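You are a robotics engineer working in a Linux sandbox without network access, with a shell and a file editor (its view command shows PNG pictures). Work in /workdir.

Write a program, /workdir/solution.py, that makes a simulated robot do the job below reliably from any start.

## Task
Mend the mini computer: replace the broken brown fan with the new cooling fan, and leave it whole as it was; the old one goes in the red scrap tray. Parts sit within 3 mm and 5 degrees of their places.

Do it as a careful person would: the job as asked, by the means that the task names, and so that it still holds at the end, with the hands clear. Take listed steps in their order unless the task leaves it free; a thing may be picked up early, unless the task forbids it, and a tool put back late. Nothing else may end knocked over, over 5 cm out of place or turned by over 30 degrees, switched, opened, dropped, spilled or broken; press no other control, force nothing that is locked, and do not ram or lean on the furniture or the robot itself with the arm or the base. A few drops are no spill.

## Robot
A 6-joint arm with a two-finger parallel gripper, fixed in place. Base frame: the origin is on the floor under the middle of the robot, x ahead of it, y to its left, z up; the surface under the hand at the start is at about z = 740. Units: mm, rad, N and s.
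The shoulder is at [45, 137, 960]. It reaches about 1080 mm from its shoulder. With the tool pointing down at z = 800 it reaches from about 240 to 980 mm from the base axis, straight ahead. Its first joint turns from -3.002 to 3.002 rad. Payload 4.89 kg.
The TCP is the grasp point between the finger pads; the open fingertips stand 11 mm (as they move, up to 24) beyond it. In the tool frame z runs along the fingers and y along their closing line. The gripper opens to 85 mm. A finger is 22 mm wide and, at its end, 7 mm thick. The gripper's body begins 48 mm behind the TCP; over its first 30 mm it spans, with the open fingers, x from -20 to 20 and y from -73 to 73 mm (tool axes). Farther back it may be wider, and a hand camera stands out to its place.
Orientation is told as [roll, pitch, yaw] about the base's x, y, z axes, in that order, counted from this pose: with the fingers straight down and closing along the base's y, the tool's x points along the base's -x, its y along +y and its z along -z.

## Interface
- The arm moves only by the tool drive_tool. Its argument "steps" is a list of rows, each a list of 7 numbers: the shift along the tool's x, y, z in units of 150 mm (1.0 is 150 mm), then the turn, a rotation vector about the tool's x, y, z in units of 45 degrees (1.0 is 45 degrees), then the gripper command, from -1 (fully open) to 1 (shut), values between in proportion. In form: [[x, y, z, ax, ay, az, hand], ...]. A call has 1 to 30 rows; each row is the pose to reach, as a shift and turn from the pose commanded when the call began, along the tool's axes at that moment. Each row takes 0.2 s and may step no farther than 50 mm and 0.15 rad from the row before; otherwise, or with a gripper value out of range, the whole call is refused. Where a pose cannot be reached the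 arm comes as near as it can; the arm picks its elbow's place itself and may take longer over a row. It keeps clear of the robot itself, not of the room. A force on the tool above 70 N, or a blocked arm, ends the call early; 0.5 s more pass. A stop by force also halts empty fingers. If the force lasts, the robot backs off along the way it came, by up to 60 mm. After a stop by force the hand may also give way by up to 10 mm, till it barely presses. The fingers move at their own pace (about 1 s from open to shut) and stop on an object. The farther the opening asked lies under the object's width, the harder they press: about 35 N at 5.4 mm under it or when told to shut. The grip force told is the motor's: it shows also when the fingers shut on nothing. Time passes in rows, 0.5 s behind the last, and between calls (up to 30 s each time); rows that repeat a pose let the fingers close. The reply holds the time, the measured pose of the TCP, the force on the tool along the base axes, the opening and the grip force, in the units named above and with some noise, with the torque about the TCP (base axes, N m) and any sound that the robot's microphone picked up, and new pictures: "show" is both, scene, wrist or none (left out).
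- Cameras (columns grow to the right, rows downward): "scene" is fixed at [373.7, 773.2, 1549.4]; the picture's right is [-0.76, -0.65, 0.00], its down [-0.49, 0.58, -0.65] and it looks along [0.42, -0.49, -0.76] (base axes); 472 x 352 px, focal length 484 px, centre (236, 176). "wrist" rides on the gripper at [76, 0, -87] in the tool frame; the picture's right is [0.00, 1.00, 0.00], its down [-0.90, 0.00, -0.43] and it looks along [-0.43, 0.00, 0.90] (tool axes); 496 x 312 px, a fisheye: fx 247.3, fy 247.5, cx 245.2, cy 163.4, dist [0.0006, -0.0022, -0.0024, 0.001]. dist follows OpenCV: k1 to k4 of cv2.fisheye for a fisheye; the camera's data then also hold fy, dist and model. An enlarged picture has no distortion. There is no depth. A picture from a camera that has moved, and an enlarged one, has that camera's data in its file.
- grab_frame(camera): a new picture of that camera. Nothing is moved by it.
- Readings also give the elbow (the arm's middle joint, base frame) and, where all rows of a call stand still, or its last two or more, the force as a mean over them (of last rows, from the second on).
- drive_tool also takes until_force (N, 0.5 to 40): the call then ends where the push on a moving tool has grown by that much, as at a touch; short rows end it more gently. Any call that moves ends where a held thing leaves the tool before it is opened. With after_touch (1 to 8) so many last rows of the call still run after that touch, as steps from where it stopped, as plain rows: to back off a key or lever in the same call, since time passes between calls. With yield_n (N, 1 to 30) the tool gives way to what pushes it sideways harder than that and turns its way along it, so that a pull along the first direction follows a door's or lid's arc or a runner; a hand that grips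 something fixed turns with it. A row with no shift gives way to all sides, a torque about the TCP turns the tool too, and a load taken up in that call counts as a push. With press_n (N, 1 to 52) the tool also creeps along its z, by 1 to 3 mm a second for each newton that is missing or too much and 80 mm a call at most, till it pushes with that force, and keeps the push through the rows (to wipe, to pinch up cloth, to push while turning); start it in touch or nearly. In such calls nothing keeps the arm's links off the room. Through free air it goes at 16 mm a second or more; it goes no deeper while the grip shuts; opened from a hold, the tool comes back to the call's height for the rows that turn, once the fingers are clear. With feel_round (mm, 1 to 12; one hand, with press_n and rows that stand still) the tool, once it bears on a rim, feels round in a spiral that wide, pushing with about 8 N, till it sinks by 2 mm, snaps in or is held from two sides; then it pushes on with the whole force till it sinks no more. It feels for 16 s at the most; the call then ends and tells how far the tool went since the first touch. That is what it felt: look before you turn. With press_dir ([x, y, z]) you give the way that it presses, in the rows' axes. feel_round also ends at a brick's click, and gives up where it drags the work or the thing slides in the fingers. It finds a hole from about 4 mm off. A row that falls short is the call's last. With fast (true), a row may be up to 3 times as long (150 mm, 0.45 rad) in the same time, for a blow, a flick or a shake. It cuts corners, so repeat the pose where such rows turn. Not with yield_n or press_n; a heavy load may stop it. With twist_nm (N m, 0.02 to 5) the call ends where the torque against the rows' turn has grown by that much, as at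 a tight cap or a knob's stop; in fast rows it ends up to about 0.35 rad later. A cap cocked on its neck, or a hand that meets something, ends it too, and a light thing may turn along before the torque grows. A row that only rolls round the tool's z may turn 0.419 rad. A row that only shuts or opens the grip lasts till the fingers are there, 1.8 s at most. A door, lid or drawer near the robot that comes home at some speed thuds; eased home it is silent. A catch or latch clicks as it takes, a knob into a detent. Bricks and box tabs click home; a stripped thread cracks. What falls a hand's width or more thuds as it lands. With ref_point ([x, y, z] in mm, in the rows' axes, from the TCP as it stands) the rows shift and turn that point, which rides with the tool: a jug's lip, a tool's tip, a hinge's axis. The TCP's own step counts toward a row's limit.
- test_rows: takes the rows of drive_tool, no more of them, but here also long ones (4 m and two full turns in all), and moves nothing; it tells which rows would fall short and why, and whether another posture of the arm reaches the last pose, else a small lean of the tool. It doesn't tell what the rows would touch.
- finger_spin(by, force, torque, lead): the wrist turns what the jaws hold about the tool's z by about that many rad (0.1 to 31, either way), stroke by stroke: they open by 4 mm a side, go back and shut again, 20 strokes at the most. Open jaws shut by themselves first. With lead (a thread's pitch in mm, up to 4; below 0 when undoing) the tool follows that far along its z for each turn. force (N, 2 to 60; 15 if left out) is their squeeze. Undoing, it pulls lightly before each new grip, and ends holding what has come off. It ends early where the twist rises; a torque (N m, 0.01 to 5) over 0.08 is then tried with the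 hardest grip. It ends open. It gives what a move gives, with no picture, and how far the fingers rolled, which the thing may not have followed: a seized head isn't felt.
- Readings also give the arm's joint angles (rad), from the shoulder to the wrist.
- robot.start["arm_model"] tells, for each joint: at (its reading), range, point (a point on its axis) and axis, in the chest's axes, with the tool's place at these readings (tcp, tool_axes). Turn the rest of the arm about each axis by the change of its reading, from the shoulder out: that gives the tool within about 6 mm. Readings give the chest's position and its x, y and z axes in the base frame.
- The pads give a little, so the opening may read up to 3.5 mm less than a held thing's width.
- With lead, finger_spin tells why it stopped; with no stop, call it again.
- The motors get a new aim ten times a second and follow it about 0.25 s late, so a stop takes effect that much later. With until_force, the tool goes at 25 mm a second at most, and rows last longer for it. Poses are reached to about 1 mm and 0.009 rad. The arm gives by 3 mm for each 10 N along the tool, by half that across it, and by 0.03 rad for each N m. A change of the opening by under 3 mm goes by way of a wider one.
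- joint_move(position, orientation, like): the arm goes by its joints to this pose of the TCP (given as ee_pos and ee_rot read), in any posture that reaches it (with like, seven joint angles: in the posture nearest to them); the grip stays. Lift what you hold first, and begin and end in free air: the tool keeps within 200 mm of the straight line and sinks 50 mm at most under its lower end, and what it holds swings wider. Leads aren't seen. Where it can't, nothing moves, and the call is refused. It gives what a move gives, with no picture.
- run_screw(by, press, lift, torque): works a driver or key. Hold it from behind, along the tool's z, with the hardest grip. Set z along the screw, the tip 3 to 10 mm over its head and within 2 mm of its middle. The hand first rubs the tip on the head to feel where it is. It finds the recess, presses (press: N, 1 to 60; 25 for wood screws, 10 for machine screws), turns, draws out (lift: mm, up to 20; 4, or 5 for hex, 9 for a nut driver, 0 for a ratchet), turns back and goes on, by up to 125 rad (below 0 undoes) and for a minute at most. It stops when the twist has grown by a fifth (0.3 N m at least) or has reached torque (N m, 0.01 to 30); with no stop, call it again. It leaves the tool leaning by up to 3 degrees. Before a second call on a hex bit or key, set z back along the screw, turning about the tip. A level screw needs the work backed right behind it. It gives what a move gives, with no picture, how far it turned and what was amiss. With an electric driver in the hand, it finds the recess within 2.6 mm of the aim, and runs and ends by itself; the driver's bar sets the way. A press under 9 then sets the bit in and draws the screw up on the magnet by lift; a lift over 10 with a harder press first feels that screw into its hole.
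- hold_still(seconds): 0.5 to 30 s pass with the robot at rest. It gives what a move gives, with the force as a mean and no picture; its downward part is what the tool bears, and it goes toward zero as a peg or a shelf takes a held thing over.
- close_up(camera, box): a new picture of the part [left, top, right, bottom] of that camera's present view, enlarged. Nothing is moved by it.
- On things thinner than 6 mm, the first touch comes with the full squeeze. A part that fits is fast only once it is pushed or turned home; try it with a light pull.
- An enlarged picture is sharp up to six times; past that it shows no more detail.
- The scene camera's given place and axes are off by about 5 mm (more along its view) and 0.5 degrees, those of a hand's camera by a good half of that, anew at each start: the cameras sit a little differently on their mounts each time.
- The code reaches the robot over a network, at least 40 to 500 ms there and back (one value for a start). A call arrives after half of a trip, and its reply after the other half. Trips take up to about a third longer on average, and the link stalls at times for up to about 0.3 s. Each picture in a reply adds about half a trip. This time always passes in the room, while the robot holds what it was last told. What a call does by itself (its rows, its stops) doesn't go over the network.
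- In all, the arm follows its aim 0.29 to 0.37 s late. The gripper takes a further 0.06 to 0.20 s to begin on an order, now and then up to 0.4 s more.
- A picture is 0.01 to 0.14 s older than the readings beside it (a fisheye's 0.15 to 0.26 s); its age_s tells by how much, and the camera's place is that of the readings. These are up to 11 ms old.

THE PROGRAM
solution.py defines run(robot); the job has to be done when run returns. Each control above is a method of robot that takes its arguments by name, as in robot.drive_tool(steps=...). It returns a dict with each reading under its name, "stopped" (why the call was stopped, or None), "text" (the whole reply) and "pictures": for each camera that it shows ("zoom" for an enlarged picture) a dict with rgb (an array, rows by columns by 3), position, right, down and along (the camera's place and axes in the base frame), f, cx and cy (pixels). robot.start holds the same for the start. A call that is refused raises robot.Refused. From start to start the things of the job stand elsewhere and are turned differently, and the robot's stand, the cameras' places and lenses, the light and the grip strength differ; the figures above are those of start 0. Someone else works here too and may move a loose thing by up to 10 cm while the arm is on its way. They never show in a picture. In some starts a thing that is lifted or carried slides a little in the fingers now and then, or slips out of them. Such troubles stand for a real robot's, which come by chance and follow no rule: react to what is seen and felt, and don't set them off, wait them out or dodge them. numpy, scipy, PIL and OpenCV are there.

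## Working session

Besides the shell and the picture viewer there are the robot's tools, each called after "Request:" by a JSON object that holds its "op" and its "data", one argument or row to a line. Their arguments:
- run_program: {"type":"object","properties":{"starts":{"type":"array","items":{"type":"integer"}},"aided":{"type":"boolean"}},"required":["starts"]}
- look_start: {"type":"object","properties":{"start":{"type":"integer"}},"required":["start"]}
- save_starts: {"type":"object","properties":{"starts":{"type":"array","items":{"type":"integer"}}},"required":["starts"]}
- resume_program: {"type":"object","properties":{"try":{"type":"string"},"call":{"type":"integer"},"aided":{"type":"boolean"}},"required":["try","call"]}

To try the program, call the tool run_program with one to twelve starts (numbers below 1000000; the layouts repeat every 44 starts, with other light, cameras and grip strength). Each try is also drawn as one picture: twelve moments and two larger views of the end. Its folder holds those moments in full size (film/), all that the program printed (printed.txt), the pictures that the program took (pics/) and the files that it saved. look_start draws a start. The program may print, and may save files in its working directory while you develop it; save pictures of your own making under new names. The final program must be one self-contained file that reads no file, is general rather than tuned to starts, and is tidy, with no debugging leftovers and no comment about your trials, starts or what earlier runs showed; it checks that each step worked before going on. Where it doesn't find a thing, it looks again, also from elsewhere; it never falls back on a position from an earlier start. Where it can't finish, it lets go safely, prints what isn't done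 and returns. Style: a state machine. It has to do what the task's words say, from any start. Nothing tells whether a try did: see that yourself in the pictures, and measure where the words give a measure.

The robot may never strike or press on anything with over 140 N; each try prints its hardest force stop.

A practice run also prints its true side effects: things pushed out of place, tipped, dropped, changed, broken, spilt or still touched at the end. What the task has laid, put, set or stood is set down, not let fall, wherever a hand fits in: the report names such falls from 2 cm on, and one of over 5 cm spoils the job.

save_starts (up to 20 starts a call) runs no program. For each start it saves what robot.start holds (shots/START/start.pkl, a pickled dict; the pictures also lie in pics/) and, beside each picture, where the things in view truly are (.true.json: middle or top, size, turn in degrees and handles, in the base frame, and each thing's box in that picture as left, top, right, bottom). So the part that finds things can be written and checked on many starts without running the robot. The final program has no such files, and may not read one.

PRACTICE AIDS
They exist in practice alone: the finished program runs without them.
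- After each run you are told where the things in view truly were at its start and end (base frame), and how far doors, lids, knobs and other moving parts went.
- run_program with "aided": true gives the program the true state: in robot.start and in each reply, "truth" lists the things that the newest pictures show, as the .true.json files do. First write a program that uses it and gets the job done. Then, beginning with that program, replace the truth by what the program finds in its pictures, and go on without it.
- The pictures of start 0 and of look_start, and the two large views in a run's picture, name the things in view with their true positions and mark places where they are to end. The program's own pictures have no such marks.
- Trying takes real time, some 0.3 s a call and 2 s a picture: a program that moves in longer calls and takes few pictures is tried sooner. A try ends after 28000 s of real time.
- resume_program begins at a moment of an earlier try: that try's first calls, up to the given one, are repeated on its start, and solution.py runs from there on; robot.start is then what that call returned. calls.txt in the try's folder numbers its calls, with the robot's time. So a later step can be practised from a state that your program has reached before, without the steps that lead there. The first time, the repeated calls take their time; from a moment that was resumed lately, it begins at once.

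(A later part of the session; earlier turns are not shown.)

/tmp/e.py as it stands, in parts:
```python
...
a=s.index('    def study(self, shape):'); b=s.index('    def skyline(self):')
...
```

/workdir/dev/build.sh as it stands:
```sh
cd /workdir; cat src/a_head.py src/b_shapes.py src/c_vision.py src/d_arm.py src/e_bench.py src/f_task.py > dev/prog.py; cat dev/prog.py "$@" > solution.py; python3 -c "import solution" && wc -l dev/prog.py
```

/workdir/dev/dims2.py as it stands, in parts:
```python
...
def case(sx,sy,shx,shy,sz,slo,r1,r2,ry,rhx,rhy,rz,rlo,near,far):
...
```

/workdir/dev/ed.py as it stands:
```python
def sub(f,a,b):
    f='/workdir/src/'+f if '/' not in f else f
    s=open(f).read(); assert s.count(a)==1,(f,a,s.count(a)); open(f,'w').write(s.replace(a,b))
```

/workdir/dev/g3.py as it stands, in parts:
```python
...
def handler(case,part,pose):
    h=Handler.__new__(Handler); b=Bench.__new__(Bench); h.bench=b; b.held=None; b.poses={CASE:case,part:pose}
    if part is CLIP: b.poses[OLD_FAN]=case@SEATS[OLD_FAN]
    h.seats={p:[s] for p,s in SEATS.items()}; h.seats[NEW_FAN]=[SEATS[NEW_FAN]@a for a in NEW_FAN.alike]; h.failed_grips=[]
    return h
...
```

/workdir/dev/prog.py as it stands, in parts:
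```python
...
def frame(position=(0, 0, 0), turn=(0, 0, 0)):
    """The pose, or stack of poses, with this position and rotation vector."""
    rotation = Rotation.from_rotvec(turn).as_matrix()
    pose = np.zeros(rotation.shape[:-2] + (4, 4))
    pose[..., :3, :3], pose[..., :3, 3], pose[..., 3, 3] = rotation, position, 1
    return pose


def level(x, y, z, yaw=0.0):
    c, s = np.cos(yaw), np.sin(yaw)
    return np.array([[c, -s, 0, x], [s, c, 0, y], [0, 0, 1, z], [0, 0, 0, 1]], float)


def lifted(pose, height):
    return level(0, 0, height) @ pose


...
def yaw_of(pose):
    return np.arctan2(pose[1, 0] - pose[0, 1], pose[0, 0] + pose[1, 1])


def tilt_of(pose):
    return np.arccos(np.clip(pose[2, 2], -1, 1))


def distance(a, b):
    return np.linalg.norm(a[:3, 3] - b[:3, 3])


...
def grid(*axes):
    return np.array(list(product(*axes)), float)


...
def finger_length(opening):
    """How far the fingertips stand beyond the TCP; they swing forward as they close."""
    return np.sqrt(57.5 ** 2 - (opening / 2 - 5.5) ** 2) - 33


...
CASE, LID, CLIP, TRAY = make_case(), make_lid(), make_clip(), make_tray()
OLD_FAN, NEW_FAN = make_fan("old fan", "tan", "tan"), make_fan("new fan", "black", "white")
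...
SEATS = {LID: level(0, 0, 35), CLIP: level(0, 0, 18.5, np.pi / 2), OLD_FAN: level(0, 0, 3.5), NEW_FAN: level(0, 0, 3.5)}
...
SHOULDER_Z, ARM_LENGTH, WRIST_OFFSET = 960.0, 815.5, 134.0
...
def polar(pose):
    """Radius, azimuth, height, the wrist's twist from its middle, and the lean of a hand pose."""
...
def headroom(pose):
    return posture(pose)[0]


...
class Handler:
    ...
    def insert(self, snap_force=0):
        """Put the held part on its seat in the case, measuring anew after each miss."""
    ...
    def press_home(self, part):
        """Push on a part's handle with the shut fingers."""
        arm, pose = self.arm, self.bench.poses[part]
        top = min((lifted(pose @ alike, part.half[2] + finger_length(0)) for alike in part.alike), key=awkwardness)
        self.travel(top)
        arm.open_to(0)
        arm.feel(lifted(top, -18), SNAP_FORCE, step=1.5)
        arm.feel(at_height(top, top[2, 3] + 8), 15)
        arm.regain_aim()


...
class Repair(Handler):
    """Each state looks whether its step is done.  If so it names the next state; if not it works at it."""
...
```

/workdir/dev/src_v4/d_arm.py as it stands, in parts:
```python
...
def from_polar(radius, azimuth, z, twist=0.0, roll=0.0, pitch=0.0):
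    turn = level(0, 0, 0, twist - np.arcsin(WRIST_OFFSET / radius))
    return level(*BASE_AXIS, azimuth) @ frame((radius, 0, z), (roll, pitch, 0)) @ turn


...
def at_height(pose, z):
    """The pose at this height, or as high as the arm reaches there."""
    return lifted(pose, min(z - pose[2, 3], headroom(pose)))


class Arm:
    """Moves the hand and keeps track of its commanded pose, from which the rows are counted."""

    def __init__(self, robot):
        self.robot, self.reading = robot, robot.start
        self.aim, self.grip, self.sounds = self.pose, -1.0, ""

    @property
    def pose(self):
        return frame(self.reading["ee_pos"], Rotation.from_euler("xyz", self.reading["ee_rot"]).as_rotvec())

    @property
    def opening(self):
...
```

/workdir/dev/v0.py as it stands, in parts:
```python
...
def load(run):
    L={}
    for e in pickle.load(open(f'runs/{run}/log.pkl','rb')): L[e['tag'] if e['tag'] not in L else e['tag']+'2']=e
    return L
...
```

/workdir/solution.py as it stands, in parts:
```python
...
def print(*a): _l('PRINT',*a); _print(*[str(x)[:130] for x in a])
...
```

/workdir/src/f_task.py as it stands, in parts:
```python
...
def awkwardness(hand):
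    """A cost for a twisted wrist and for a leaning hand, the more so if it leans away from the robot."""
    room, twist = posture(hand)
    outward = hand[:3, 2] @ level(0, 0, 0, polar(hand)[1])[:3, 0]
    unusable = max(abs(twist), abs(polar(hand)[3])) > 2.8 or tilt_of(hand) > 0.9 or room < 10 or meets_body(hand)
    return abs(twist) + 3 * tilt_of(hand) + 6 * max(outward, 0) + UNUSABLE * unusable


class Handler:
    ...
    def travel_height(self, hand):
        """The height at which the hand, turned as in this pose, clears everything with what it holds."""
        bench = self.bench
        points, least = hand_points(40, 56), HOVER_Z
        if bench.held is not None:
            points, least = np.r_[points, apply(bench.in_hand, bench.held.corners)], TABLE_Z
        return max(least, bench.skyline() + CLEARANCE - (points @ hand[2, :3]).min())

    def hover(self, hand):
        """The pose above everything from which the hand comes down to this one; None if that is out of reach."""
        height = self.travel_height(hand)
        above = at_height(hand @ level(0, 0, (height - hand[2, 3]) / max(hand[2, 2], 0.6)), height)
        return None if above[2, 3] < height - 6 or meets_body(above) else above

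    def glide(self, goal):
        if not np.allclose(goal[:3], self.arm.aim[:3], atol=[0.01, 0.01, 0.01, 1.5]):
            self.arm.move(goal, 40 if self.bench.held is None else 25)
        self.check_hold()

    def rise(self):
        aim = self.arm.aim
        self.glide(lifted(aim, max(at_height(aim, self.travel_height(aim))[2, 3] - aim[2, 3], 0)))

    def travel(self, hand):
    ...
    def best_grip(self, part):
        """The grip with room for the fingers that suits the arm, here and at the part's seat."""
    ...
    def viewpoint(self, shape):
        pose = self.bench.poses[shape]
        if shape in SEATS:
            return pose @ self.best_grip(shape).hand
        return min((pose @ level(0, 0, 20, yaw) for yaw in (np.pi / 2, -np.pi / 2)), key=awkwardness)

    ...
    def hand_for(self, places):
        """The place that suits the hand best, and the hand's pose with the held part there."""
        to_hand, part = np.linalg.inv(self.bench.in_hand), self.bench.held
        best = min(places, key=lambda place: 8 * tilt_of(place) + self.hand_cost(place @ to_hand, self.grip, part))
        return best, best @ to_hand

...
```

```bash
cd /workdir && rm -rf dev/src_v5 && cp -r src dev/src_v5 && sh dev/build.sh && cmp solution.py dev/prog.py && awk 'length>120' solution.py | wc -l; python3 -m pyflakes solution.py 2>&1 | head; grep -n "open(\|pickle\|truth\|print(" solution.py; python3 - <<'E'
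import ast,re
s=open('/workdir/solution.py').read(); t=ast.parse(s)
names=[n.name for n in ast.walk(t) if isinstance(n,(ast.FunctionDef,ast.ClassDef))]
names+=[x.id for n in t.body if isinstance(n,ast.Assign) for tt in n.targets for x in ast.walk(tt) if isinstance(x,ast.Name)]
names+=[a.asname or a.name for n in t.body if isinstance(n,(ast.Import,ast.ImportFrom)) for a in n.names]
print('used once only:',[n for n in set(names) if len(re.findall(r'\b'+n+r'\b',s))<2])
E
md5sum solution.py; tail -5 solution.py
```

```text
1306 dev/prog.py
0
python3.13: No module named pyflakes
1148:                print(f"Trouble with the step to {steps[state]}: {trouble}")
1152:            print("Done: the new fan is in, the computer is closed and the old fan is in the tray.")
1154:            print("Not done:", "; ".join(list(steps.values())[list(steps).index(state):]))
used once only: []
cad30f3fa0c606ede3f1ef581990da2a  solution.py
            self.arm.open_to(85)


def run(robot):
    Repair(robot).run()
```

Request:
{"op": "run_program", "data": {
  "starts": [136,137,138,139,140,141,142,143,149,154,160,169]
}}

```text
start 136: the program ran to its end; ended at 285 s after 140 calls; force stops 0; side effects: none; picture: runs/032_start136/film.png
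truly, at the start (base frame, mm): mini computer case middle [649.0, 488.0, 770.0], turned -117.0 degrees; cooling fan middle [509.0, 232.0, 747.0], turned 58.0 degrees; vented lid middle [649.0, 488.0, 805.0], turned -117.0 degrees; red scrap tray top [672.0, 168.0, 744.0], turned -126.0 degrees; red scrap tray middle [672.0, 168.0, 752.0], turned -126.0 degrees
truly, at the end (base frame, mm): mini computer case middle [648.0, 488.0, 770.0], turned -117.0 degrees; vented lid middle [648.0, 488.0, 805.0], turned -117.0 degrees; broken brown fan middle [673.0, 168.0, 751.0], turned -126.0 degrees; red scrap tray top [672.0, 168.0, 744.0], turned -126.0 degrees; red scrap tray middle [672.0, 168.0, 752.0], turned -126.0 degrees
Done: the new fan is in, the computer is closed and the old fan is in the tray.

start 137: the program ran to its end; ended at 301 s after 145 calls; force stops 0; side effects: none; picture: runs/032_start137/film.png
truly, at the start (base frame, mm): mini computer case middle [658.0, 525.0, 770.0], turned -147.0 degrees; cooling fan middle [778.0, 353.0, 747.0], turned -58.0 degrees; vented lid middle [658.0, 525.0, 805.0], turned -147.0 degrees; red scrap tray top [802.0, 188.0, 744.0], turned -81.0 degrees
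truly, at the end (base frame, mm): mini computer case middle [658.0, 525.0, 770.0], turned -148.0 degrees; vented lid middle [658.0, 525.0, 805.0], turned -147.0 degrees; broken brown fan middle [802.0, 189.0, 751.0], turned -81.0 degrees; red scrap tray top [802.0, 188.0, 744.0], turned -81.0 degrees; red scrap tray middle [802.0, 188.0, 752.0], turned -81.0 degrees
Done: the new fan is in, the computer is closed and the old fan is in the tray.

start 138: the program ran to its end; ended at 394 s after 160 calls; force stops 0; side effects: none; picture: runs/032_start138/film.png
truly, at the start (base frame, mm): mini computer case middle [703.0, 490.0, 770.0], turned -165.0 degrees; cooling fan middle [527.0, 382.0, 747.0], turned 16.0 degrees; vented lid middle [703.0, 490.0, 805.0], turned -165.0 degrees; red scrap tray top [669.0, 197.0, 744.0], turned 71.0 degrees; red scrap tray middle [669.0, 197.0, 752.0], turned 71.0 degrees
truly, at the end (base frame, mm): mini computer case middle [703.0, 490.0, 770.0], turned -165.0 degrees; vented lid middle [703.0, 490.0, 805.0], turned -165.0 degrees; broken brown fan middle [670.0, 198.0, 751.0], turned 71.0 degrees; red scrap tray top [669.0, 197.0, 744.0], turned 71.0 degrees; red scrap tray middle [669.0, 197.0, 752.0], turned 71.0 degrees
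Trouble with the step to put the lid back: the fingers met something on their way to the lid
Done: the new fan is in, the computer is closed and the old fan is in the tray.

start 139: the program ran to its end; ended at 341 s after 152 calls; force stops 0; side effects: none; picture: runs/032_start139/film.png
truly, at the start (base frame, mm): mini computer case middle [702.0, 540.0, 770.0], turned -38.0 degrees; cooling fan middle [732.0, 369.0, 747.0], turned -168.0 degrees; vented lid middle [702.0, 540.0, 805.0], turned -38.0 degrees; red scrap tray top [624.0, 207.0, 744.0], turned -103.0 degrees; red scrap tray middle [624.0, 207.0, 752.0], turned -103.0 degrees
truly, at the end (base frame, mm): mini computer case middle [702.0, 540.0, 770.0], turned -38.0 degrees; vented lid middle [702.0, 540.0, 805.0], turned -38.0 degrees; broken brown fan middle [620.0, 208.0, 751.0], turned -103.0 degrees; red scrap tray top [624.0, 207.0, 744.0], turned -103.0 degrees; red scrap tray middle [624.0, 207.0, 752.0], turned -103.0 degrees
Trouble with the step to fit the new fan: the part slipped out of the fingers
Done: the new fan is in, the computer is closed and the old fan is in the tray.

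start 140: the program ran to its end; ended at 265 s after 141 calls; force stops 0; side effects: none; picture: runs/032_start140/film.png
truly, at the start (base frame, mm): mini computer case middle [523.0, 478.0, 770.0], turned -92.0 degrees; cooling fan middle [743.0, 436.0, 747.0], turned -52.0 degrees; vented lid middle [523.0, 478.0, 805.0], turned -92.0 degrees; red scrap tray top [553.0, 239.0, 744.0], turned -52.0 degrees; red scrap tray middle [553.0, 239.0, 752.0], turned -52.0 degrees
truly, at the end (base frame, mm): mini computer case middle [523.0, 478.0, 770.0], turned -92.0 degrees; vented lid middle [523.0, 478.0, 805.0], turned -91.0 degrees; broken brown fan middle [553.0, 240.0, 751.0], turned -53.0 degrees; red scrap tray top [553.0, 239.0, 744.0], turned -52.0 degrees; red scrap tray middle [553.0, 239.0, 752.0], turned -52.0 degrees
Done: the new fan is in, the computer is closed and the old fan is in the tray.

start 141: the program ran to its end; ended at 261 s after 140 calls; force stops 0; side effects: none; picture: runs/032_start141/film.png
truly, at the start (base frame, mm): mini computer case middle [495.0, 573.0, 770.0], turned -115.0 degrees; cooling fan middle [533.0, 400.0, 747.0], turned 80.0 degrees; vented lid middle [495.0, 573.0, 805.0], turned -115.0 degrees; red scrap tray top [697.0, 443.0, 744.0], turned -81.0 degrees
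truly, at the end (base frame, mm): mini computer case middle [495.0, 573.0, 770.0], turned -115.0 degrees; vented lid middle [495.0, 573.0, 805.0], turned -115.0 degrees; broken brown fan middle [699.0, 443.0, 751.0], turned -81.0 degrees; red scrap tray top [697.0, 443.0, 744.0], turned -81.0 degrees; red scrap tray middle [697.0, 443.0, 752.0], turned -81.0 degrees
Done: the new fan is in, the computer is closed and the old fan is in the tray.

start 142: the program ran to its end; ended at 75 s after 54 calls; force stops 0; side effects: none; picture: runs/032_start142/film.png
truly, at the start (base frame, mm): mini computer case middle [809.0, 525.0, 770.0], turned -70.0 degrees; cooling fan middle [679.0, 294.0, 747.0], turned 175.0 degrees; vented lid middle [809.0, 525.0, 805.0], turned -70.0 degrees; red scrap tray top [817.0, 310.0, 744.0], turned 86.0 degrees; red scrap tray middle [817.0, 310.0, 752.0], turned 86.0 degrees
truly, at the end (base frame, mm): mini computer case middle [809.0, 525.0, 770.0], turned -70.0 degrees; cooling fan middle [679.0, 294.0, 747.0], turned 175.0 degrees; blue fan clip middle [809.0, 525.0, 789.0], turned -70.0 degrees; vented lid middle [591.0, 467.0, 752.0], turned -70.0 degrees; broken brown fan middle [809.0, 525.0, 773.0], turned -70.0 degrees; red scrap tray top [817.0, 310.0, 744.0], turned 86.0 degrees; red scrap tray middle [817.0, 310.0, 752.0], turned 86.0 degrees
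Trouble with the step to look into the case: the arm does not reach over that place
Trouble with the step to look into the case: the arm does not reach over that place
Trouble with the step to look into the case: the arm does not reach over that place
Trouble with the step to look into the case: the arm does not reach over that place
Trouble with the step to look into the case: the arm does not reach over that place
Trouble with the step to look into the case: the arm does not reach over that place
Trouble with the step to look into the case: the arm does not reach over that place
Trouble with the step to look into the case: the arm does not reach over that place
Trouble with the step to look into the case: the arm does not reach over that place
Trouble with the step to look into the case: the arm does not reach over that place
Trouble with the step to look into the case: the arm does not reach over that place
Trouble with the step to look into the case: the arm does not reach over that place
Not done: look into the case; take the fan clip off; put the old fan in the tray; fit the new fan; put the clip back; put the lid back; check the result

start 143: the program ran to its end; ended at 330 s after 144 calls; force stops 0; side effects: none; picture: runs/032_start143/film.png
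truly, at the start (base frame, mm): mini computer case middle [694.0, 551.0, 770.0], turned -38.0 degrees; cooling fan middle [754.0, 349.0, 747.0], turned 157.0 degrees; vented lid middle [694.0, 551.0, 805.0], turned -38.0 degrees; red scrap tray top [661.0, 156.0, 744.0], turned -91.0 degrees; red scrap tray middle [661.0, 156.0, 752.0], turned -91.0 degrees
truly, at the end (base frame, mm): mini computer case middle [693.0, 551.0, 770.0], turned -38.0 degrees; vented lid middle [693.0, 551.0, 805.0], turned -38.0 degrees; broken brown fan middle [663.0, 156.0, 751.0], turned -91.0 degrees; red scrap tray top [661.0, 156.0, 744.0], turned -91.0 degrees; red scrap tray middle [661.0, 156.0, 752.0], turned -91.0 degrees
Done: the new fan is in, the computer is closed and the old fan is in the tray.

start 149: the program ran to its end; ended at 331 s after 158 calls; force stops 0; side effects: none; picture: runs/032_start149/film.png
truly, at the start (base frame, mm): mini computer case middle [664.0, 681.0, 770.0], turned -59.0 degrees; cooling fan middle [679.0, 444.0, 747.0], turned 95.0 degrees; vented lid middle [664.0, 681.0, 805.0], turned -59.0 degrees; red scrap tray top [668.0, 310.0, 744.0], turned -69.0 degrees
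truly, at the end (base frame, mm): mini computer case middle [663.0, 682.0, 770.0], turned -59.0 degrees; vented lid middle [663.0, 682.0, 805.0], turned -59.0 degrees; broken brown fan middle [670.0, 310.0, 751.0], turned -69.0 degrees; red scrap tray top [668.0, 310.0, 744.0], turned -69.0 degrees; red scrap tray middle [668.0, 310.0, 752.0], turned -69.0 degrees
Trouble with the step to fit the new fan: the fingers met something on their way to the new fan
Done: the new fan is in, the computer is closed and the old fan is in the tray.

start 154: the program ran to its end; ended at 300 s after 147 calls; force stops 0; side effects: none; picture: runs/032_start154/film.png
truly, at the start (base frame, mm): mini computer case middle [818.0, 67.0, 770.0], turned -163.0 degrees; cooling fan middle [888.0, -199.0, 747.0], turned 85.0 degrees; vented lid middle [818.0, 67.0, 805.0], turned -163.0 degrees; red scrap tray top [716.0, -174.0, 744.0], turned -156.0 degrees
truly, at the end (base frame, mm): mini computer case middle [818.0, 68.0, 770.0], turned -163.0 degrees; vented lid middle [818.0, 68.0, 805.0], turned -163.0 degrees; broken brown fan middle [717.0, -174.0, 751.0], turned -156.0 degrees; red scrap tray top [716.0, -174.0, 744.0], turned -156.0 degrees; red scrap tray middle [716.0, -174.0, 752.0], turned -156.0 degrees
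Done: the new fan is in, the computer is closed and the old fan is in the tray.

start 160: the program ran to its end; ended at 286 s after 140 calls; force stops 0; side effects: none; picture: runs/032_start160/film.png
truly, at the start (base frame, mm): mini computer case middle [913.0, -27.0, 770.0], turned -131.0 degrees; cooling fan middle [749.0, -137.0, 747.0], turned 124.0 degrees; vented lid middle [913.0, -27.0, 805.0], turned -131.0 degrees; red scrap tray top [735.0, -374.0, 744.0], turned -127.0 degrees
truly, at the end (base frame, mm): mini computer case middle [913.0, -27.0, 770.0], turned -131.0 degrees; vented lid middle [913.0, -27.0, 805.0], turned -131.0 degrees; broken brown fan middle [737.0, -375.0, 751.0], turned -127.0 degrees; red scrap tray top [735.0, -374.0, 744.0], turned -127.0 degrees; red scrap tray middle [735.0, -374.0, 752.0], turned -127.0 degrees
Done: the new fan is in, the computer is closed and the old fan is in the tray.

start 169: the program ran to its end; ended at 363 s after 167 calls; force stops 0; side effects: none; picture: runs/032_start169/film.png
truly, at the start (base frame, mm): mini computer case middle [337.0, 791.0, 770.0], turned -45.0 degrees; cooling fan middle [380.0, 501.0, 747.0], turned 122.0 degrees; vented lid middle [337.0, 791.0, 805.0], turned -45.0 degrees; red scrap tray top [520.0, 624.0, 744.0], turned -116.0 degrees
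truly, at the end (base frame, mm): mini computer case middle [336.0, 791.0, 770.0], turned -45.0 degrees; vented lid middle [336.0, 791.0, 805.0], turned -45.0 degrees; broken brown fan middle [519.0, 625.0, 751.0], turned -116.0 degrees; red scrap tray top [520.0, 624.0, 744.0], turned -116.0 degrees; red scrap tray middle [520.0, 624.0, 752.0], turned -116.0 degrees
Trouble with the step to fit the new fan: stopped in row 9: the held thing left the tool; the commanded pose is now the measured one
Done: the new fan is in, the computer is closed and the old fan is in the tray.
```

View /workdir/runs/032_start142/film.png

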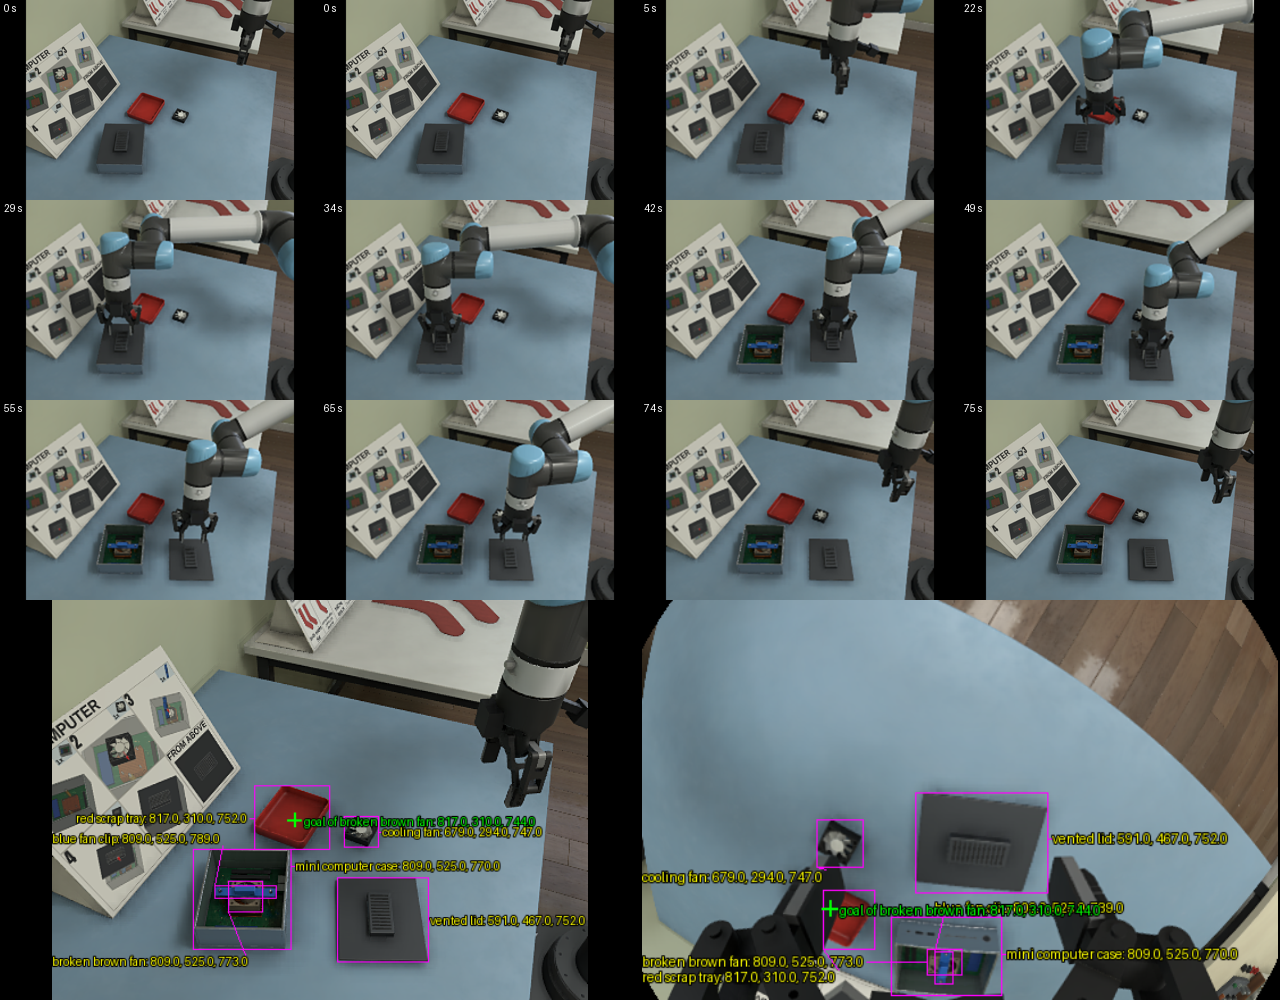

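```bash
cd /workdir; ls shots | tr '\n' ' '; echo; cat > dev/reach.py <<'E'
import sys,pickle,glob,json; sys.path.insert(0,'dev')
from g3 import *
for f in sorted(glob.glob('shots/*/start.pkl'),key=lambda f:int(f.split('/')[1])):
    n=int(f.split('/')[1]); st=pickle.load(open(f,'rb'))
    T=json.load(open(glob.glob(f'shots/{n}/**/*scene*.true.json',recursive=True)[0]))
    T=T if isinstance(T,list) else T.get('things',T)
    if n==0: print(T[0], st['chest position'])
    t={x['name']:x for x in T if 'centre' in x}
    c=t['mini computer case']; case=level(*c['centre'],np.radians(c['yaw']))
    hs=[round(float(headroom(level(*case[:2,3],852,yaw_of(case)+k*np.pi/2)))) for k in range(4)]
    r=polar(case)[0]
    if min(hs)<120: print(n,'chest',st['chest position'],'radius %.0f'%r,'headroom at 852',hs,'twist',[round(float(polar(case@level(0,0,0,k*np.pi/2))[3]),1) for k in range(4)])
E
python3 dev/reach.py; grep -n "look_inside" -A4 runs/030_start10/log.txt | cut -c1-150; tail -12 runs/032_start142/calls.txt | cut -c1-200
```

```text
0 1 10 11 12 13 14 15 16 17 18 19 2 20 21 22 23 24 25 26 27 28 29 3 30 31 32 33 34 35 36 37 38 39 4 40 41 42 43 44 45 46 47 5 6 7 8 9 
{'name': 'mini computer case', 'centre': [781.0, 527.0, 770.0], 'size': [160.0, 140.0, 60.0], 'yaw': -123.0, 'tilt': 0, 'foot_top_z': [740.0, 800.0], 'box': [118, 271, 212, 309]} [0.2, 0.0, 960.0]
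0 chest [0.2, 0.0, 960.0] radius 893 headroom at 852 [94, 94, 94, 94] twist [-2.6, -1.1, 0.5, 2.1]
1 chest [-0.1, -0.0, 960.0] radius 906 headroom at 852 [44, 44, 44, 44] twist [-2.6, -1.0, 0.6, 2.2]
10 chest [0.1, 0.0, 959.9] radius 915 headroom at 852 [-2, -2, -2, -2] twist [-1.7, -0.1, 1.5, 3.0]
17 chest [0.0, 0.2, 960.1] radius 910 headroom at 852 [22, 22, 22, 22] twist [-1.7, -0.2, 1.4, 3.0]
24 chest [0.1, -0.1, 960.1] radius 908 headroom at 852 [34, 34, 34, 34] twist [-1.8, -0.2, 1.4, 3.0]
43 chest [-0.1, -0.1, 960.0] radius 908 headroom at 852 [32, 32, 32, 32] twist [-1.2, 0.4, 2.0, -2.7]
44 chest [0.1, 0.1, 960.0] radius 893 headroom at 852 [94, 94, 94, 94] twist [-2.6, -1.1, 0.5, 2.1]
45 chest [-0.0, -0.2, 959.8] radius 906 headroom at 852 [44, 44, 44, 44] twist [-2.6, -1.0, 0.6, 2.2]
59:  61.7 c37  look_inside
60-  67.3 c38        drive   808.7  524.2  849.1 yaw   19.9 tilt  0.2 err [-0.9 -0.1 -0.1] F [-0.4, -0.1, 0.8] o 56.5  
61-  67.3 c39          TRUTH blue fan clip [809.0, 525.0, 789.0] -70.0 0
62-  67.3 c39          TRUTH broken brown fan [809.0, 525.0, 773.0] -70.0 0
63-  67.3 c39     fit#14 case   808.6  523.6  770.0 yaw  110.0 tilt  0.0 q 0.56 e0.57 
43 61.5 s joint_move
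44 62.4 s joint_move
45 63.2 s joint_move
46 64.1 s joint_move
47 65.0 s joint_move
48 65.8 s joint_move
49 66.7 s joint_move
50 67.5 s joint_move
51 68.4 s joint_move
52 69.3 s joint_move
53 74.0 s drive_tool
54 75.4 s drive_tool
```

```bash
cd /workdir && cat > dev/far.py <<'E'
import sys; sys.path.insert(0,'dev')
from g3 import *
LAY={10:(809,525,-70),17:(664,681,-59),1:(699,642,-110),43:(769,568,-36)}
def info(h,hand):
    a=h.hover(hand)
    if a is None or headroom(hand)<0: return '  FAIL   '
    straight=hand@level(0,0,(a[2,3]-hand[2,3])/hand[2,2])
    return 'l%2.0f b%1.0f r%2.0f'%(np.degrees(tilt_of(hand)),distance(a,straight),min(headroom(hand),99))
print('columns: lid off | look | clip off | old fan | new fan in | clip in | lid on | press lid   (lean, drawn in, headroom)')
for n,(x,y,yaw) in LAY.items():
  for err in ((-1,0,1,2,3,5,8) if n==10 else (0,3,8)):
    c=level(x,y,770,np.radians(yaw)); r,az=polar(c)[:2]; c[:2,3]+=err*np.array([np.cos(az),np.sin(az)])
    h=handler(c,LID,c@SEATS[LID]); b=h.bench; out=[]
    out.append(info(h,b.poses[LID]@h.best_grip(LID).hand))
    b.poses[LID]=level(*from_polar(690,az,752)[:3,3],yaw_of(c))
    out.append(info(h,h.viewpoint(CASE)))
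    b.poses[CLIP]=c@SEATS[CLIP]; b.poses[OLD_FAN]=c@SEATS[OLD_FAN]
    out.append(info(h,b.poses[CLIP]@h.best_grip(CLIP).hand))
    b.poses[CLIP]=level(*from_polar(750,az+.25,747.5)[:3,3],yaw_of(b.poses[CLIP]))
    out.append(info(h,b.poses[OLD_FAN]@h.best_grip(OLD_FAN).hand)); del b.poses[OLD_FAN]
    b.poses[NEW_FAN]=level(*from_polar(680,az-.25,747.5)[:3,3],.3)
    for p in NEW_FAN,CLIP,LID:
        g=h.grip=h.best_grip(p); b.held,b.in_hand=p,np.linalg.inv(g.hand)
        place,hand=h.hand_for([c@s for s in h.seats[p]]); out.append(info(h,hand)); b.held=None; b.poses[p]=place
    top=min((lifted(b.poses[LID]@a,LID.half[2]+finger_length(0)) for a in LID.alike),key=awkwardness); out.append(info(h,top))
    print(n,'%+d'%err,' | '.join(out))
E
echo BEFORE; python3 dev/far.py
python3 - <<'E'
import sys; sys.path.insert(0,'dev')
from ed import sub
sub('d_arm.py','''    return lifted(pose, min(z - pose[2, 3], headroom(pose)))
''','''    return lifted(pose, min(z - pose[2, 3], headroom(pose)))


def outward(pose):
    return level(0, 0, 0, polar(pose)[1])[:3, 0]


def drawn_up(pose, z):
    """Like at_height, but at the edge of the arm's reach the pose is drawn in a little to gain height."""
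    for back in range(13):
        higher = at_height(level(*-back * outward(pose)) @ pose, z)
        if np.isclose(higher[2, 3], z):
            break
    return higher
''')
sub('f_task.py','''    outward = hand[:3, 2] @ level(0, 0, 0, polar(hand)[1])[:3, 0]
''','')
sub('f_task.py','6 * max(outward, 0)','6 * max(hand[:3, 2] @ outward(hand), 0)')
sub('f_task.py','above = at_height(hand @ level(0, 0, (height','above = drawn_up(hand @ level(0, 0, (height')
sub('f_task.py','''        self.glide(lifted(aim, max(at_height(aim, self.travel_height(aim))[2, 3] - aim[2, 3], 0)))
''','''        self.glide(max(aim, drawn_up(aim, self.travel_height(aim)), key=lambda pose: pose[2, 3]))
''')
E
echo AFTER; python3 dev/far.py
```

```text
BEFORE
columns: lid off | look | clip off | old fan | new fan in | clip in | lid on | press lid   (lean, drawn in, headroom)
10 -1 l 0 b0 r28 | l 0 b0 r66 | l 0 b0 r45 | l 0 b0 r66 | l 0 b0 r66 | l 0 b0 r45 | l 0 b0 r28 | l 0 b0 r14
10 +0 l 0 b0 r22 | l 0 b0 r60 | l 0 b0 r39 | l 0 b0 r60 | l 0 b0 r60 | l 0 b0 r39 | l 0 b0 r22 | l 0 b0 r 8
10 +1 l15 b0 r98 |   FAIL    | l 0 b0 r70 | l 0 b0 r99 | l 0 b0 r54 | l 0 b0 r32 |   FAIL    |   FAIL   
10 +2 l15 b0 r94 |   FAIL    | l 0 b0 r65 | l 0 b0 r99 | l 0 b0 r47 |   FAIL    | l15 b0 r94 |   FAIL   
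10 +3 l15 b0 r90 |   FAIL    | l 0 b0 r60 | l 0 b0 r99 |   FAIL    |   FAIL    | l15 b0 r90 |   FAIL   
10 +5 l15 b0 r82 |   FAIL    | l 0 b0 r49 | l 0 b0 r96 |   FAIL    | l 0 b0 r49 | l15 b0 r82 |   FAIL   
10 +8 l15 b0 r68 |   FAIL    | l15 b0 r99 | l 0 b0 r80 | l 0 b0 r80 | l 0 b0 r31 | l15 b0 r68 |   FAIL   
17 +0 l 0 b0 r46 | l 0 b0 r84 | l 0 b0 r63 | l 0 b0 r85 | l 0 b0 r85 | l 0 b0 r63 | l 0 b0 r46 | l 0 b0 r33
17 +3 l 0 b0 r30 | l 0 b0 r68 | l 0 b0 r47 | l 0 b0 r68 | l 0 b0 r68 | l 0 b0 r47 | l 0 b0 r30 | l 0 b0 r17
17 +8 l15 b0 r99 |   FAIL    | l 0 b0 r56 | l 0 b0 r99 |   FAIL    |   FAIL    | l15 b0 r99 |   FAIL   
1 +0 l 0 b0 r68 | l 0 b0 r99 | l 0 b0 r85 | l 0 b0 r99 | l 0 b0 r99 | l 0 b0 r85 | l 0 b0 r68 | l 0 b0 r55
1 +3 l 0 b0 r54 | l 0 b0 r92 | l 0 b0 r71 | l 0 b0 r92 | l 0 b0 r92 | l 0 b0 r71 | l 0 b0 r54 | l 0 b0 r41
1 +8 l 0 b0 r27 | l 0 b0 r65 | l 0 b0 r44 | l 0 b0 r65 | l 0 b0 r65 | l 0 b0 r44 | l 0 b0 r27 | l 0 b0 r14
43 +0 l 0 b0 r55 | l 0 b0 r94 | l 0 b0 r73 | l 0 b0 r94 | l 0 b0 r94 | l 0 b0 r73 | l 0 b0 r55 | l 0 b0 r42
43 +3 l 0 b0 r40 | l 0 b0 r78 | l 0 b0 r57 | l 0 b0 r78 | l 0 b0 r78 | l 0 b0 r57 | l 0 b0 r40 | l 0 b0 r27
43 +8 l15 b0 r99 |   FAIL    | l 0 b0 r66 | l 0 b0 r99 | l 0 b0 r48 |   FAIL    | l15 b0 r99 |   FAIL   
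AFTER
columns: lid off | look | clip off | old fan | new fan in | clip in | lid on | press lid   (lean, drawn in, headroom)
10 -1 l 0 b0 r28 | l 0 b0 r66 | l 0 b0 r45 | l 0 b0 r66 | l 0 b0 r66 | l 0 b0 r45 | l 0 b0 r28 | l 0 b0 r14
10 +0 l 0 b1 r22 | l 0 b1 r60 | l 0 b1 r39 | l 0 b1 r60 | l 0 b0 r60 | l 0 b0 r39 | l 0 b1 r22 | l 0 b1 r 8
10 +1 l 0 b2 r15 | l 0 b2 r53 | l 0 b2 r32 | l 0 b2 r54 | l 0 b0 r54 | l 0 b1 r32 | l 0 b2 r15 | l 0 b2 r 2
10 +2 l15 b0 r94 | l 0 b3 r47 | l 0 b3 r26 | l 0 b3 r47 | l 0 b1 r47 | l 0 b2 r26 | l15 b0 r94 |   FAIL   
10 +3 l15 b0 r90 | l 0 b4 r40 | l 0 b4 r19 | l 0 b4 r40 | l 0 b2 r40 | l 0 b3 r19 | l15 b0 r90 |   FAIL   
10 +5 l15 b0 r82 | l 0 b6 r24 | l 0 b0 r49 | l 0 b6 r24 | l 0 b4 r24 | l 0 b0 r49 | l15 b0 r82 |   FAIL   
10 +8 l15 b0 r68 |   FAIL    | l 0 b2 r31 | l 0 b0 r80 | l 0 b0 r80 | l 0 b1 r31 | l15 b0 r68 |   FAIL   
17 +0 l 0 b0 r46 | l 0 b0 r84 | l 0 b0 r63 | l 0 b0 r85 | l 0 b0 r85 | l 0 b0 r63 | l 0 b0 r46 | l 0 b0 r33
17 +3 l 0 b0 r30 | l 0 b0 r68 | l 0 b0 r47 | l 0 b0 r68 | l 0 b0 r68 | l 0 b0 r47 | l 0 b0 r30 | l 0 b0 r17
17 +8 l15 b0 r99 | l 0 b4 r35 | l 0 b4 r14 | l 0 b4 r35 | l 0 b3 r35 | l 0 b4 r14 | l15 b0 r99 |   FAIL   
1 +0 l 0 b0 r68 | l 0 b0 r99 | l 0 b0 r85 | l 0 b0 r99 | l 0 b0 r99 | l 0 b0 r85 | l 0 b0 r68 | l 0 b0 r55
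1 +3 l 0 b0 r54 | l 0 b0 r92 | l 0 b0 r71 | l 0 b0 r92 | l 0 b0 r92 | l 0 b0 r71 | l 0 b0 r54 | l 0 b0 r41
1 +8 l 0 b1 r27 | l 0 b0 r65 | l 0 b0 r44 | l 0 b0 r65 | l 0 b0 r65 | l 0 b0 r44 | l 0 b0 r27 | l 0 b1 r14
43 +0 l 0 b0 r55 | l 0 b0 r94 | l 0 b0 r73 | l 0 b0 r94 | l 0 b0 r94 | l 0 b0 r73 | l 0 b0 r55 | l 0 b0 r42
43 +3 l 0 b0 r40 | l 0 b0 r78 | l 0 b0 r57 | l 0 b0 r78 | l 0 b0 r78 | l 0 b0 r57 | l 0 b0 r40 | l 0 b0 r27
43 +8 l15 b0 r99 | l 0 b3 r48 | l 0 b3 r27 | l 0 b3 r48 | l 0 b1 r48 | l 0 b2 r27 | l15 b0 r99 |   FAIL   
```

```bash
cd /workdir && python3 - <<'E'
import sys; sys.path.insert(0,'dev')
from ed import sub
sub('f_task.py','''        arm, pose = self.arm, self.bench.poses[part]
        top = min((lifted(pose @ alike, part.half[2] + finger_length(0)) for alike in part.alike), key=awkwardness)
''','''        arm, handle = self.arm, lifted(self.bench.poses[part], part.half[2])
        leans = frame(turn=grid((0, -0.1, 0.1), (0, -0.1, 0.1), [0])) @ level(0, 0, finger_length(0))
        top = min((handle @ alike @ lean for alike, lean in product(part.alike, leans)), key=awkwardness)
''')
s=open('dev/far.py').read()
s=s.replace("top=min((lifted(b.poses[LID]@a,LID.half[2]+finger_length(0)) for a in LID.alike),key=awkwardness)","top=min((lifted(b.poses[LID],LID.half[2])@a@l for a in LID.alike for l in frame(turn=grid((0,-.1,.1),(0,-.1,.1),[0]))@level(0,0,finger_length(0))),key=awkwardness)")
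open('dev/far.py','w').write(s)
open('dev/short.py','w').write('''
# ---- practice only: a shorter modelled reach, and the fallback press always used once
ARM_LENGTH-=3.0
_so=Repair.snap_on; _P=set()
def _snap_on(s,part):
    r=_so(s,part)
    if r and part not in _P: _P.add(part); s.press_home(part)
    return r
Repair.snap_on=_snap_on
''')
E
python3 dev/far.py | cut -c1-8,90-; sh dev/build.sh dev/hook.py dev/short.py; awk 'length>120' dev/prog.py
```

```text
columns:  (lean, drawn in, headroom)
10 -1 l 0 r28 | l 0 b0 r14
10 +0 l 1 r22 | l 6 b0 r99
10 +1 l 2 r15 | l 6 b0 r99
10 +2 l10 r94 | l 6 b0 r99
10 +3 l10 r90 | l 6 b0 r99
10 +5 l10 r82 | l 6 b0 r99
10 +8 l1 r68 | l 6 b0 r99
17 +0 l 0 r46 | l 0 b0 r33
17 +3 l 0 r30 | l 0 b0 r17
17 +8 l10 r99 | l 6 b0 r99
1 +0 l 0 r68 | l 0 b0 r55
1 +3 l 0 r54 | l 0 b0 r41
1 +8 l 0 r27 | l 0 b1 r14
43 +0 l 0 r55 | l 0 b0 r42
43 +3 l 0 r40 | l 0 b0 r27
43 +8 l10 r99 | l 6 b0 r99
1319 dev/prog.py
```

Request:
{"op": "run_program", "data": {
  "starts": [142,10,17],
  "aided": true
}}

```text
start 142: the program ran to its end; ended at 300 s after 157 calls; force stops 0; side effects: none; picture: runs/033_start142/film.png
truly, at the start (base frame, mm): mini computer case middle [809.0, 525.0, 770.0], turned -70.0 degrees; cooling fan middle [679.0, 294.0, 747.0], turned 175.0 degrees; vented lid middle [809.0, 525.0, 805.0], turned -70.0 degrees; red scrap tray top [817.0, 310.0, 744.0], turned 86.0 degrees; red scrap tray middle [817.0, 310.0, 752.0], turned 86.0 degrees
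truly, at the end (base frame, mm): mini computer case middle [809.0, 525.0, 770.0], turned -70.0 degrees; vented lid middle [809.0, 525.0, 805.0], turned -70.0 degrees; broken brown fan middle [819.0, 310.0, 751.0], turned -94.0 degrees; red scrap tray top [817.0, 310.0, 744.0], turned 86.0 degrees; red scrap tray middle [817.0, 310.0, 752.0], turned 86.0 degrees
Done: the new fan is in, the computer is closed and the old fan is in the tray.

start 10: the program ran to its end; ended at 353 s after 168 calls; force stops 0; side effects: none; picture: runs/033_start10/film.png
truly, at the start (base frame, mm): mini computer case middle [809.0, 525.0, 770.0], turned -70.0 degrees; cooling fan middle [679.0, 294.0, 747.0], turned 175.0 degrees; vented lid middle [809.0, 525.0, 805.0], turned -70.0 degrees; red scrap tray top [817.0, 310.0, 744.0], turned 86.0 degrees
truly, at the end (base frame, mm): mini computer case middle [809.0, 525.0, 770.0], turned -70.0 degrees; vented lid middle [809.0, 525.0, 805.0], turned -70.0 degrees; broken brown fan middle [820.0, 310.0, 751.0], turned -94.0 degrees; red scrap tray top [817.0, 310.0, 744.0], turned 86.0 degrees; red scrap tray middle [817.0, 310.0, 752.0], turned 86.0 degrees
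Trouble with the step to fit the new fan: the new fan is no longer between the fingers
Done: the new fan is in, the computer is closed and the old fan is in the tray.

start 17: the program ran to its end; ended at 308 s after 151 calls; force stops 0; side effects: none; picture: runs/033_start17/film.png
truly, at the start (base frame, mm): mini computer case middle [664.0, 681.0, 770.0], turned -59.0 degrees; cooling fan middle [679.0, 444.0, 747.0], turned 95.0 degrees; vented lid middle [664.0, 681.0, 805.0], turned -59.0 degrees; red scrap tray top [668.0, 310.0, 744.0], turned -69.0 degrees
truly, at the end (base frame, mm): mini computer case middle [663.0, 682.0, 770.0], turned -59.0 degrees; vented lid middle [663.0, 682.0, 805.0], turned -59.0 degrees; broken brown fan middle [669.0, 310.0, 751.0], turned -69.0 degrees; red scrap tray top [668.0, 310.0, 744.0], turned -69.0 degrees; red scrap tray middle [668.0, 310.0, 752.0], turned -69.0 degrees
Done: the new fan is in, the computer is closed and the old fan is in the tray.
```

```bash
cd /workdir; grep -v "TRUTH\|fit#" runs/033_start142/log.txt | sed -n '/open_lid/,/look_inside/p' | cut -c1-170 | head -30; echo ...; grep -v "TRUTH" runs/033_start142/log.txt | sed -n '/close_lid/,$p' | cut -c1-200 | tail -42
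```

```text
  25.8 c21  open_lid
  25.8 c21  locate lid
  25.8 c21    grip w 40 o 56.0 at [-6.  0. 25.] rel tilt 15   811.6  520.4  830.2 yaw  110.2 tilt 15.0 cost 2.3
  28.0 c22        drive   807.0  519.0  855.6 yaw  110.3 tilt  0.2 err [-0.6  0.4 -0. ] F [-0.5, -0.2, -0.1] o 85.4  
  29.9 c23        drive   814.3  513.1  858.1 yaw  110.4 tilt 15.0 err [ 0.1 -0.3  0.3] F [-0.3, 0.2, -0.2] o 85.4  
  29.9 c24  pick lid
  29.9 c24    grip w 40 o 56.0 at [-6.  0. 25.] rel tilt 15   811.2  520.8  830.2 yaw  110.2 tilt 15.0 cost 2.3
  31.7 c25        drive   814.3  513.1  858.1 yaw  110.4 tilt 15.0 err [ 0.1 -0.3  0.3] F [0.3, 0.4, -0.2] o 56.5  
  34.4 c26        drive   811.1  520.7  829.8 yaw  110.4 tilt 15.0 err [-0.1 -0.1 -0.4] F [-0.2, 0.1, -0.3] o 56.5  
  37.0 c28        drive   810.8  520.5  830.1 yaw  110.3 tilt 15.0 err [-0.4 -0.3 -0.1] F [-2.7, -0.7, 0.8] o 40.1  
  39.3 c29        drive   811.0  520.8  844.3 yaw  110.5 tilt 15.0 err [-0.2  0.   0.1] F [-0.8, 0.2, -1.6] o 40.1 pop 
  40.8 c30        drive   810.8  520.8  853.1 yaw  110.5 tilt 15.0 err [-0.4  0.  -0.2] F [0.4, 0.2, -0.7] o 40.1  
  40.8 c31    in hand True [ -0.8  -1.1 -25.6] [-0.1 14.8 -0.2]
  40.8 c31  park
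  45.3 c32        drive   597.8  444.9  853.2 yaw  110.3 tilt 15.0 err [-0.4 -0.5  0.3] F [1.0, -0.6, -2.3] o 40.1  
  45.3 c33    in hand True [ -1.   -0.8 -25.8] [-0.1 14.8 -0. ]
  52.0 c34        drive   592.6  461.9  776.9 yaw  110.3 tilt 15.0 err [ 1.4 -2.6 14.1] F [0.2, 0.0, -1.3] o 40.1  stopped in row 27: the force on the tool changed by as 
  52.0 c34    lower -> -0.3
  52.0 c34  let_go
  53.2 c35        drive   592.6  461.9  777.0 yaw  110.3 tilt 15.0 err [0.3 0.4 0.2] F [0.3, 1.0, 0.3] o 55.8  
  55.3 c36        drive   594.6  455.9  801.8 yaw  110.3 tilt 15.0 err [0.  0.4 0.8] F [1.0, 0.7, 0.1] o 55.8  
  56.1 c37  open_lid
  56.1 c37  locate lid
  56.1 c37    grip w 40 o 56.0 at [-6.  0. 25.] rel tilt 15   592.0  464.5  777.2 yaw  110.3 tilt 15.0 cost 2.3
  57.9 c38        drive   594.1  456.8  852.1 yaw  110.3 tilt 15.0 err [-0.5  0.9  0.1] F [-0.2, 0.3, -0.3] o 55.8  
  59.4 c39        drive   599.3  445.8  852.0 yaw  110.3 tilt 15.0 err [0.3 0.1 0. ] F [0.8, -0.8, -0.6] o 56.5  
  59.4 c40  look_inside
...
 238.3 c129   grip w 40 o 56.0 at [-6.  0. 25.] rel tilt 15   593.1  462.1  777.2 yaw  110.3 tilt 15.0 cost 2.3
 240.8 c130       drive   599.9  443.7  852.1 yaw  110.4 tilt 14.9 err [-0.3  0.6  0.1] F [0.7, -0.4, 0.4] o 55.6  
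 246.7 c131       drive   593.4  462.5  777.4 yaw  110.4 tilt 14.9 err [0.3 0.4 0.2] F [0.1, -0.4, -0.5] o 55.6  
 246.7 c132    fit#44 lid   591.2  467.8  752.0 yaw  110.4 tilt  0.2 q 0.97 e0.95 6d
 249.2 c133       drive   593.4  462.4  777.6 yaw  110.4 tilt 14.9 err [0.3 0.3 0.4] F [0.3, -0.5, 1.7] o 40.1  
 251.5 c134       drive   593.1  462.4  790.7 yaw  110.4 tilt 14.9 err [-0.   0.3 -0.5] F [0.3, 0.6, -1.4] o 40.1  
 253.5 c135       drive   593.2  461.4  853.6 yaw  110.4 tilt 14.9 err [ 0.1 -0.7 -0.1] F [1.3, -0.3, -1.5] o 40.1  
 253.5 c136    fit#45 lid   591.7  467.1  828.0 yaw  110.4 tilt  0.2 q 0.96 e0.95 6d
 253.5 c136   in hand True [ -0.9  -0.6 -26.2] [ 0.2 14.8 -0.1]
 253.5 c136 insert
 258.0 c137       drive   812.1  514.4  853.6 yaw  110.5 tilt 14.7 err [-0.4 -0.2 -0. ] F [-0.7, 0.7, -0.5] o 40.1  
 258.0 c138    fit#46 lid   810.7  520.1  828.0 yaw  110.4 tilt  0.1 q 0.96 e0.94 6d
 258.0 c138   in hand True [ -0.9  -0.6 -26.3] [ 0.2 14.8 -0.1]
 260.5 c139       drive   811.0  520.4  844.3 yaw  110.5 tilt 14.7 err [ 0.5  0.2 -0.3] F [1.0, 0.7, -0.8] o 40.1  
 264.5 c140       drive   810.4  520.5  832.0 yaw  110.4 tilt 14.8 err [-0.1  0.3 18.2] F [0.9, 0.2, -0.1] o 40.1  stopped in row 17: the force on the tool changed by as much as was ask
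 264.5 c140   lower -> 1.4
 267.6 c141       drive   810.6  520.2  830.7 yaw  110.5 tilt 14.9 err [ 0.1 -0.  24.1] F [-1.8, 0.1, 2.1] o 40.1 snap stopped in row 13: the force on the tool changed by as much as was ask
 267.6 c141   lower -> 0.1
 267.6 c141 let_go
 269.2 c142       drive   810.6  520.2  830.6 yaw  110.5 tilt 14.8 err [ 0.1 -0.  -0.1] F [-1.0, 0.0, -0.2] o 55.8  
 271.3 c143       drive   813.5  515.0  854.7 yaw  110.5 tilt 14.8 err [ 0.9  0.8 -0.2] F [-0.5, 0.6, 0.7] o 56.4  
 272.2 c144 close_lid
 272.2 c144 locate lid
 272.2 c144   grip w 40 o 56.0 at [-6.  0. 25.] rel tilt 15   811.1  520.5  830.2 yaw  110.4 tilt 15.0 cost 2.3
 273.8 c145       drive   813.5  514.9  858.0 yaw  110.5 tilt 14.8 err [ 0.  -0.1  0.1] F [-0.1, -0.1, -0.8] o 56.6  
 273.8 c146    fit#47 lid   809.2  526.1  805.0 yaw  110.4 tilt  0.0 q 0.96 e0.95 
 273.8 c146 press_home lid
 276.3 c147       drive   805.4  524.8  858.9 yaw  110.6 tilt  5.8 err [0.1 0.1 0.6] F [-0.3, 0.2, 0.0] o 56.6  
 277.9 c148       drive   805.5  524.8  858.8 yaw  110.6 tilt  5.8 err [0.2 0.1 0.5] F [0.2, -0.6, -0.9] o 0.0  
 282.8 c149       drive   806.1  525.1  841.0 yaw  110.6 tilt  5.9 err [-0.8 -0.2 17.9] F [0.0, 0.1, 3.1] o 0.0  stopped in row 22: the force on the tool changed by as much as was ask
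 284.5 c150       drive   806.2  525.1  848.3 yaw  110.6 tilt  5.8 err [-0.7 -0.2 -0.8] F [0.1, 1.0, 0.2] o 0.0  
 285.4 c151 inspect
 285.4 c151 locate old fan
 287.3 c152       drive   806.1  524.9  858.4 yaw  110.6 tilt  5.8 err [-0.1 -0.2  0. ] F [-0.3, 0.2, 0.3] o 0.0  
 293.2 c153       drive   818.0  311.3  855.7 yaw   -4.5 tilt  0.1 err [-0.2 -0.1  0.1] F [0.5, 0.4, 0.5] o 0.0  
 293.2 c154    fit#48 old fan   819.3  310.7  751.5 yaw  -94.2 tilt  0.0 q 0.93 e0.95 
 293.2 c154 locate tray
 293.2 c155    fit#49 tray   818.4  310.1  752.5 yaw   85.9 tilt  0.0 q 0.88 e0.83 
 297.7 c156       drive   568.7  209.1 1019.9 yaw    8.1 tilt  0.2 err [-0.1  0.2 -0.1] F [0.2, 0.2, 0.2] o 0.0  
 299.8 c157       drive   568.7  209.3 1019.9 yaw    8.1 tilt  0.2 err [-0.1  0.4 -0.1] F [-0.2, 0.2, -0.8] o 85.2  
 299.8 c157 PRINT Done: the new fan is in, the computer is closed and the old fan is in the tray.
 299.8 c157 cpu 27
```

```bash
cd /workdir && rm -rf dev/src_v6 && cp -r src dev/src_v6 && sh dev/build.sh && cmp solution.py dev/prog.py && md5sum solution.py
```

```text
1319 dev/prog.py
64b3c5c23eb5cd2d6f30a9011d5d85ff  solution.py
```

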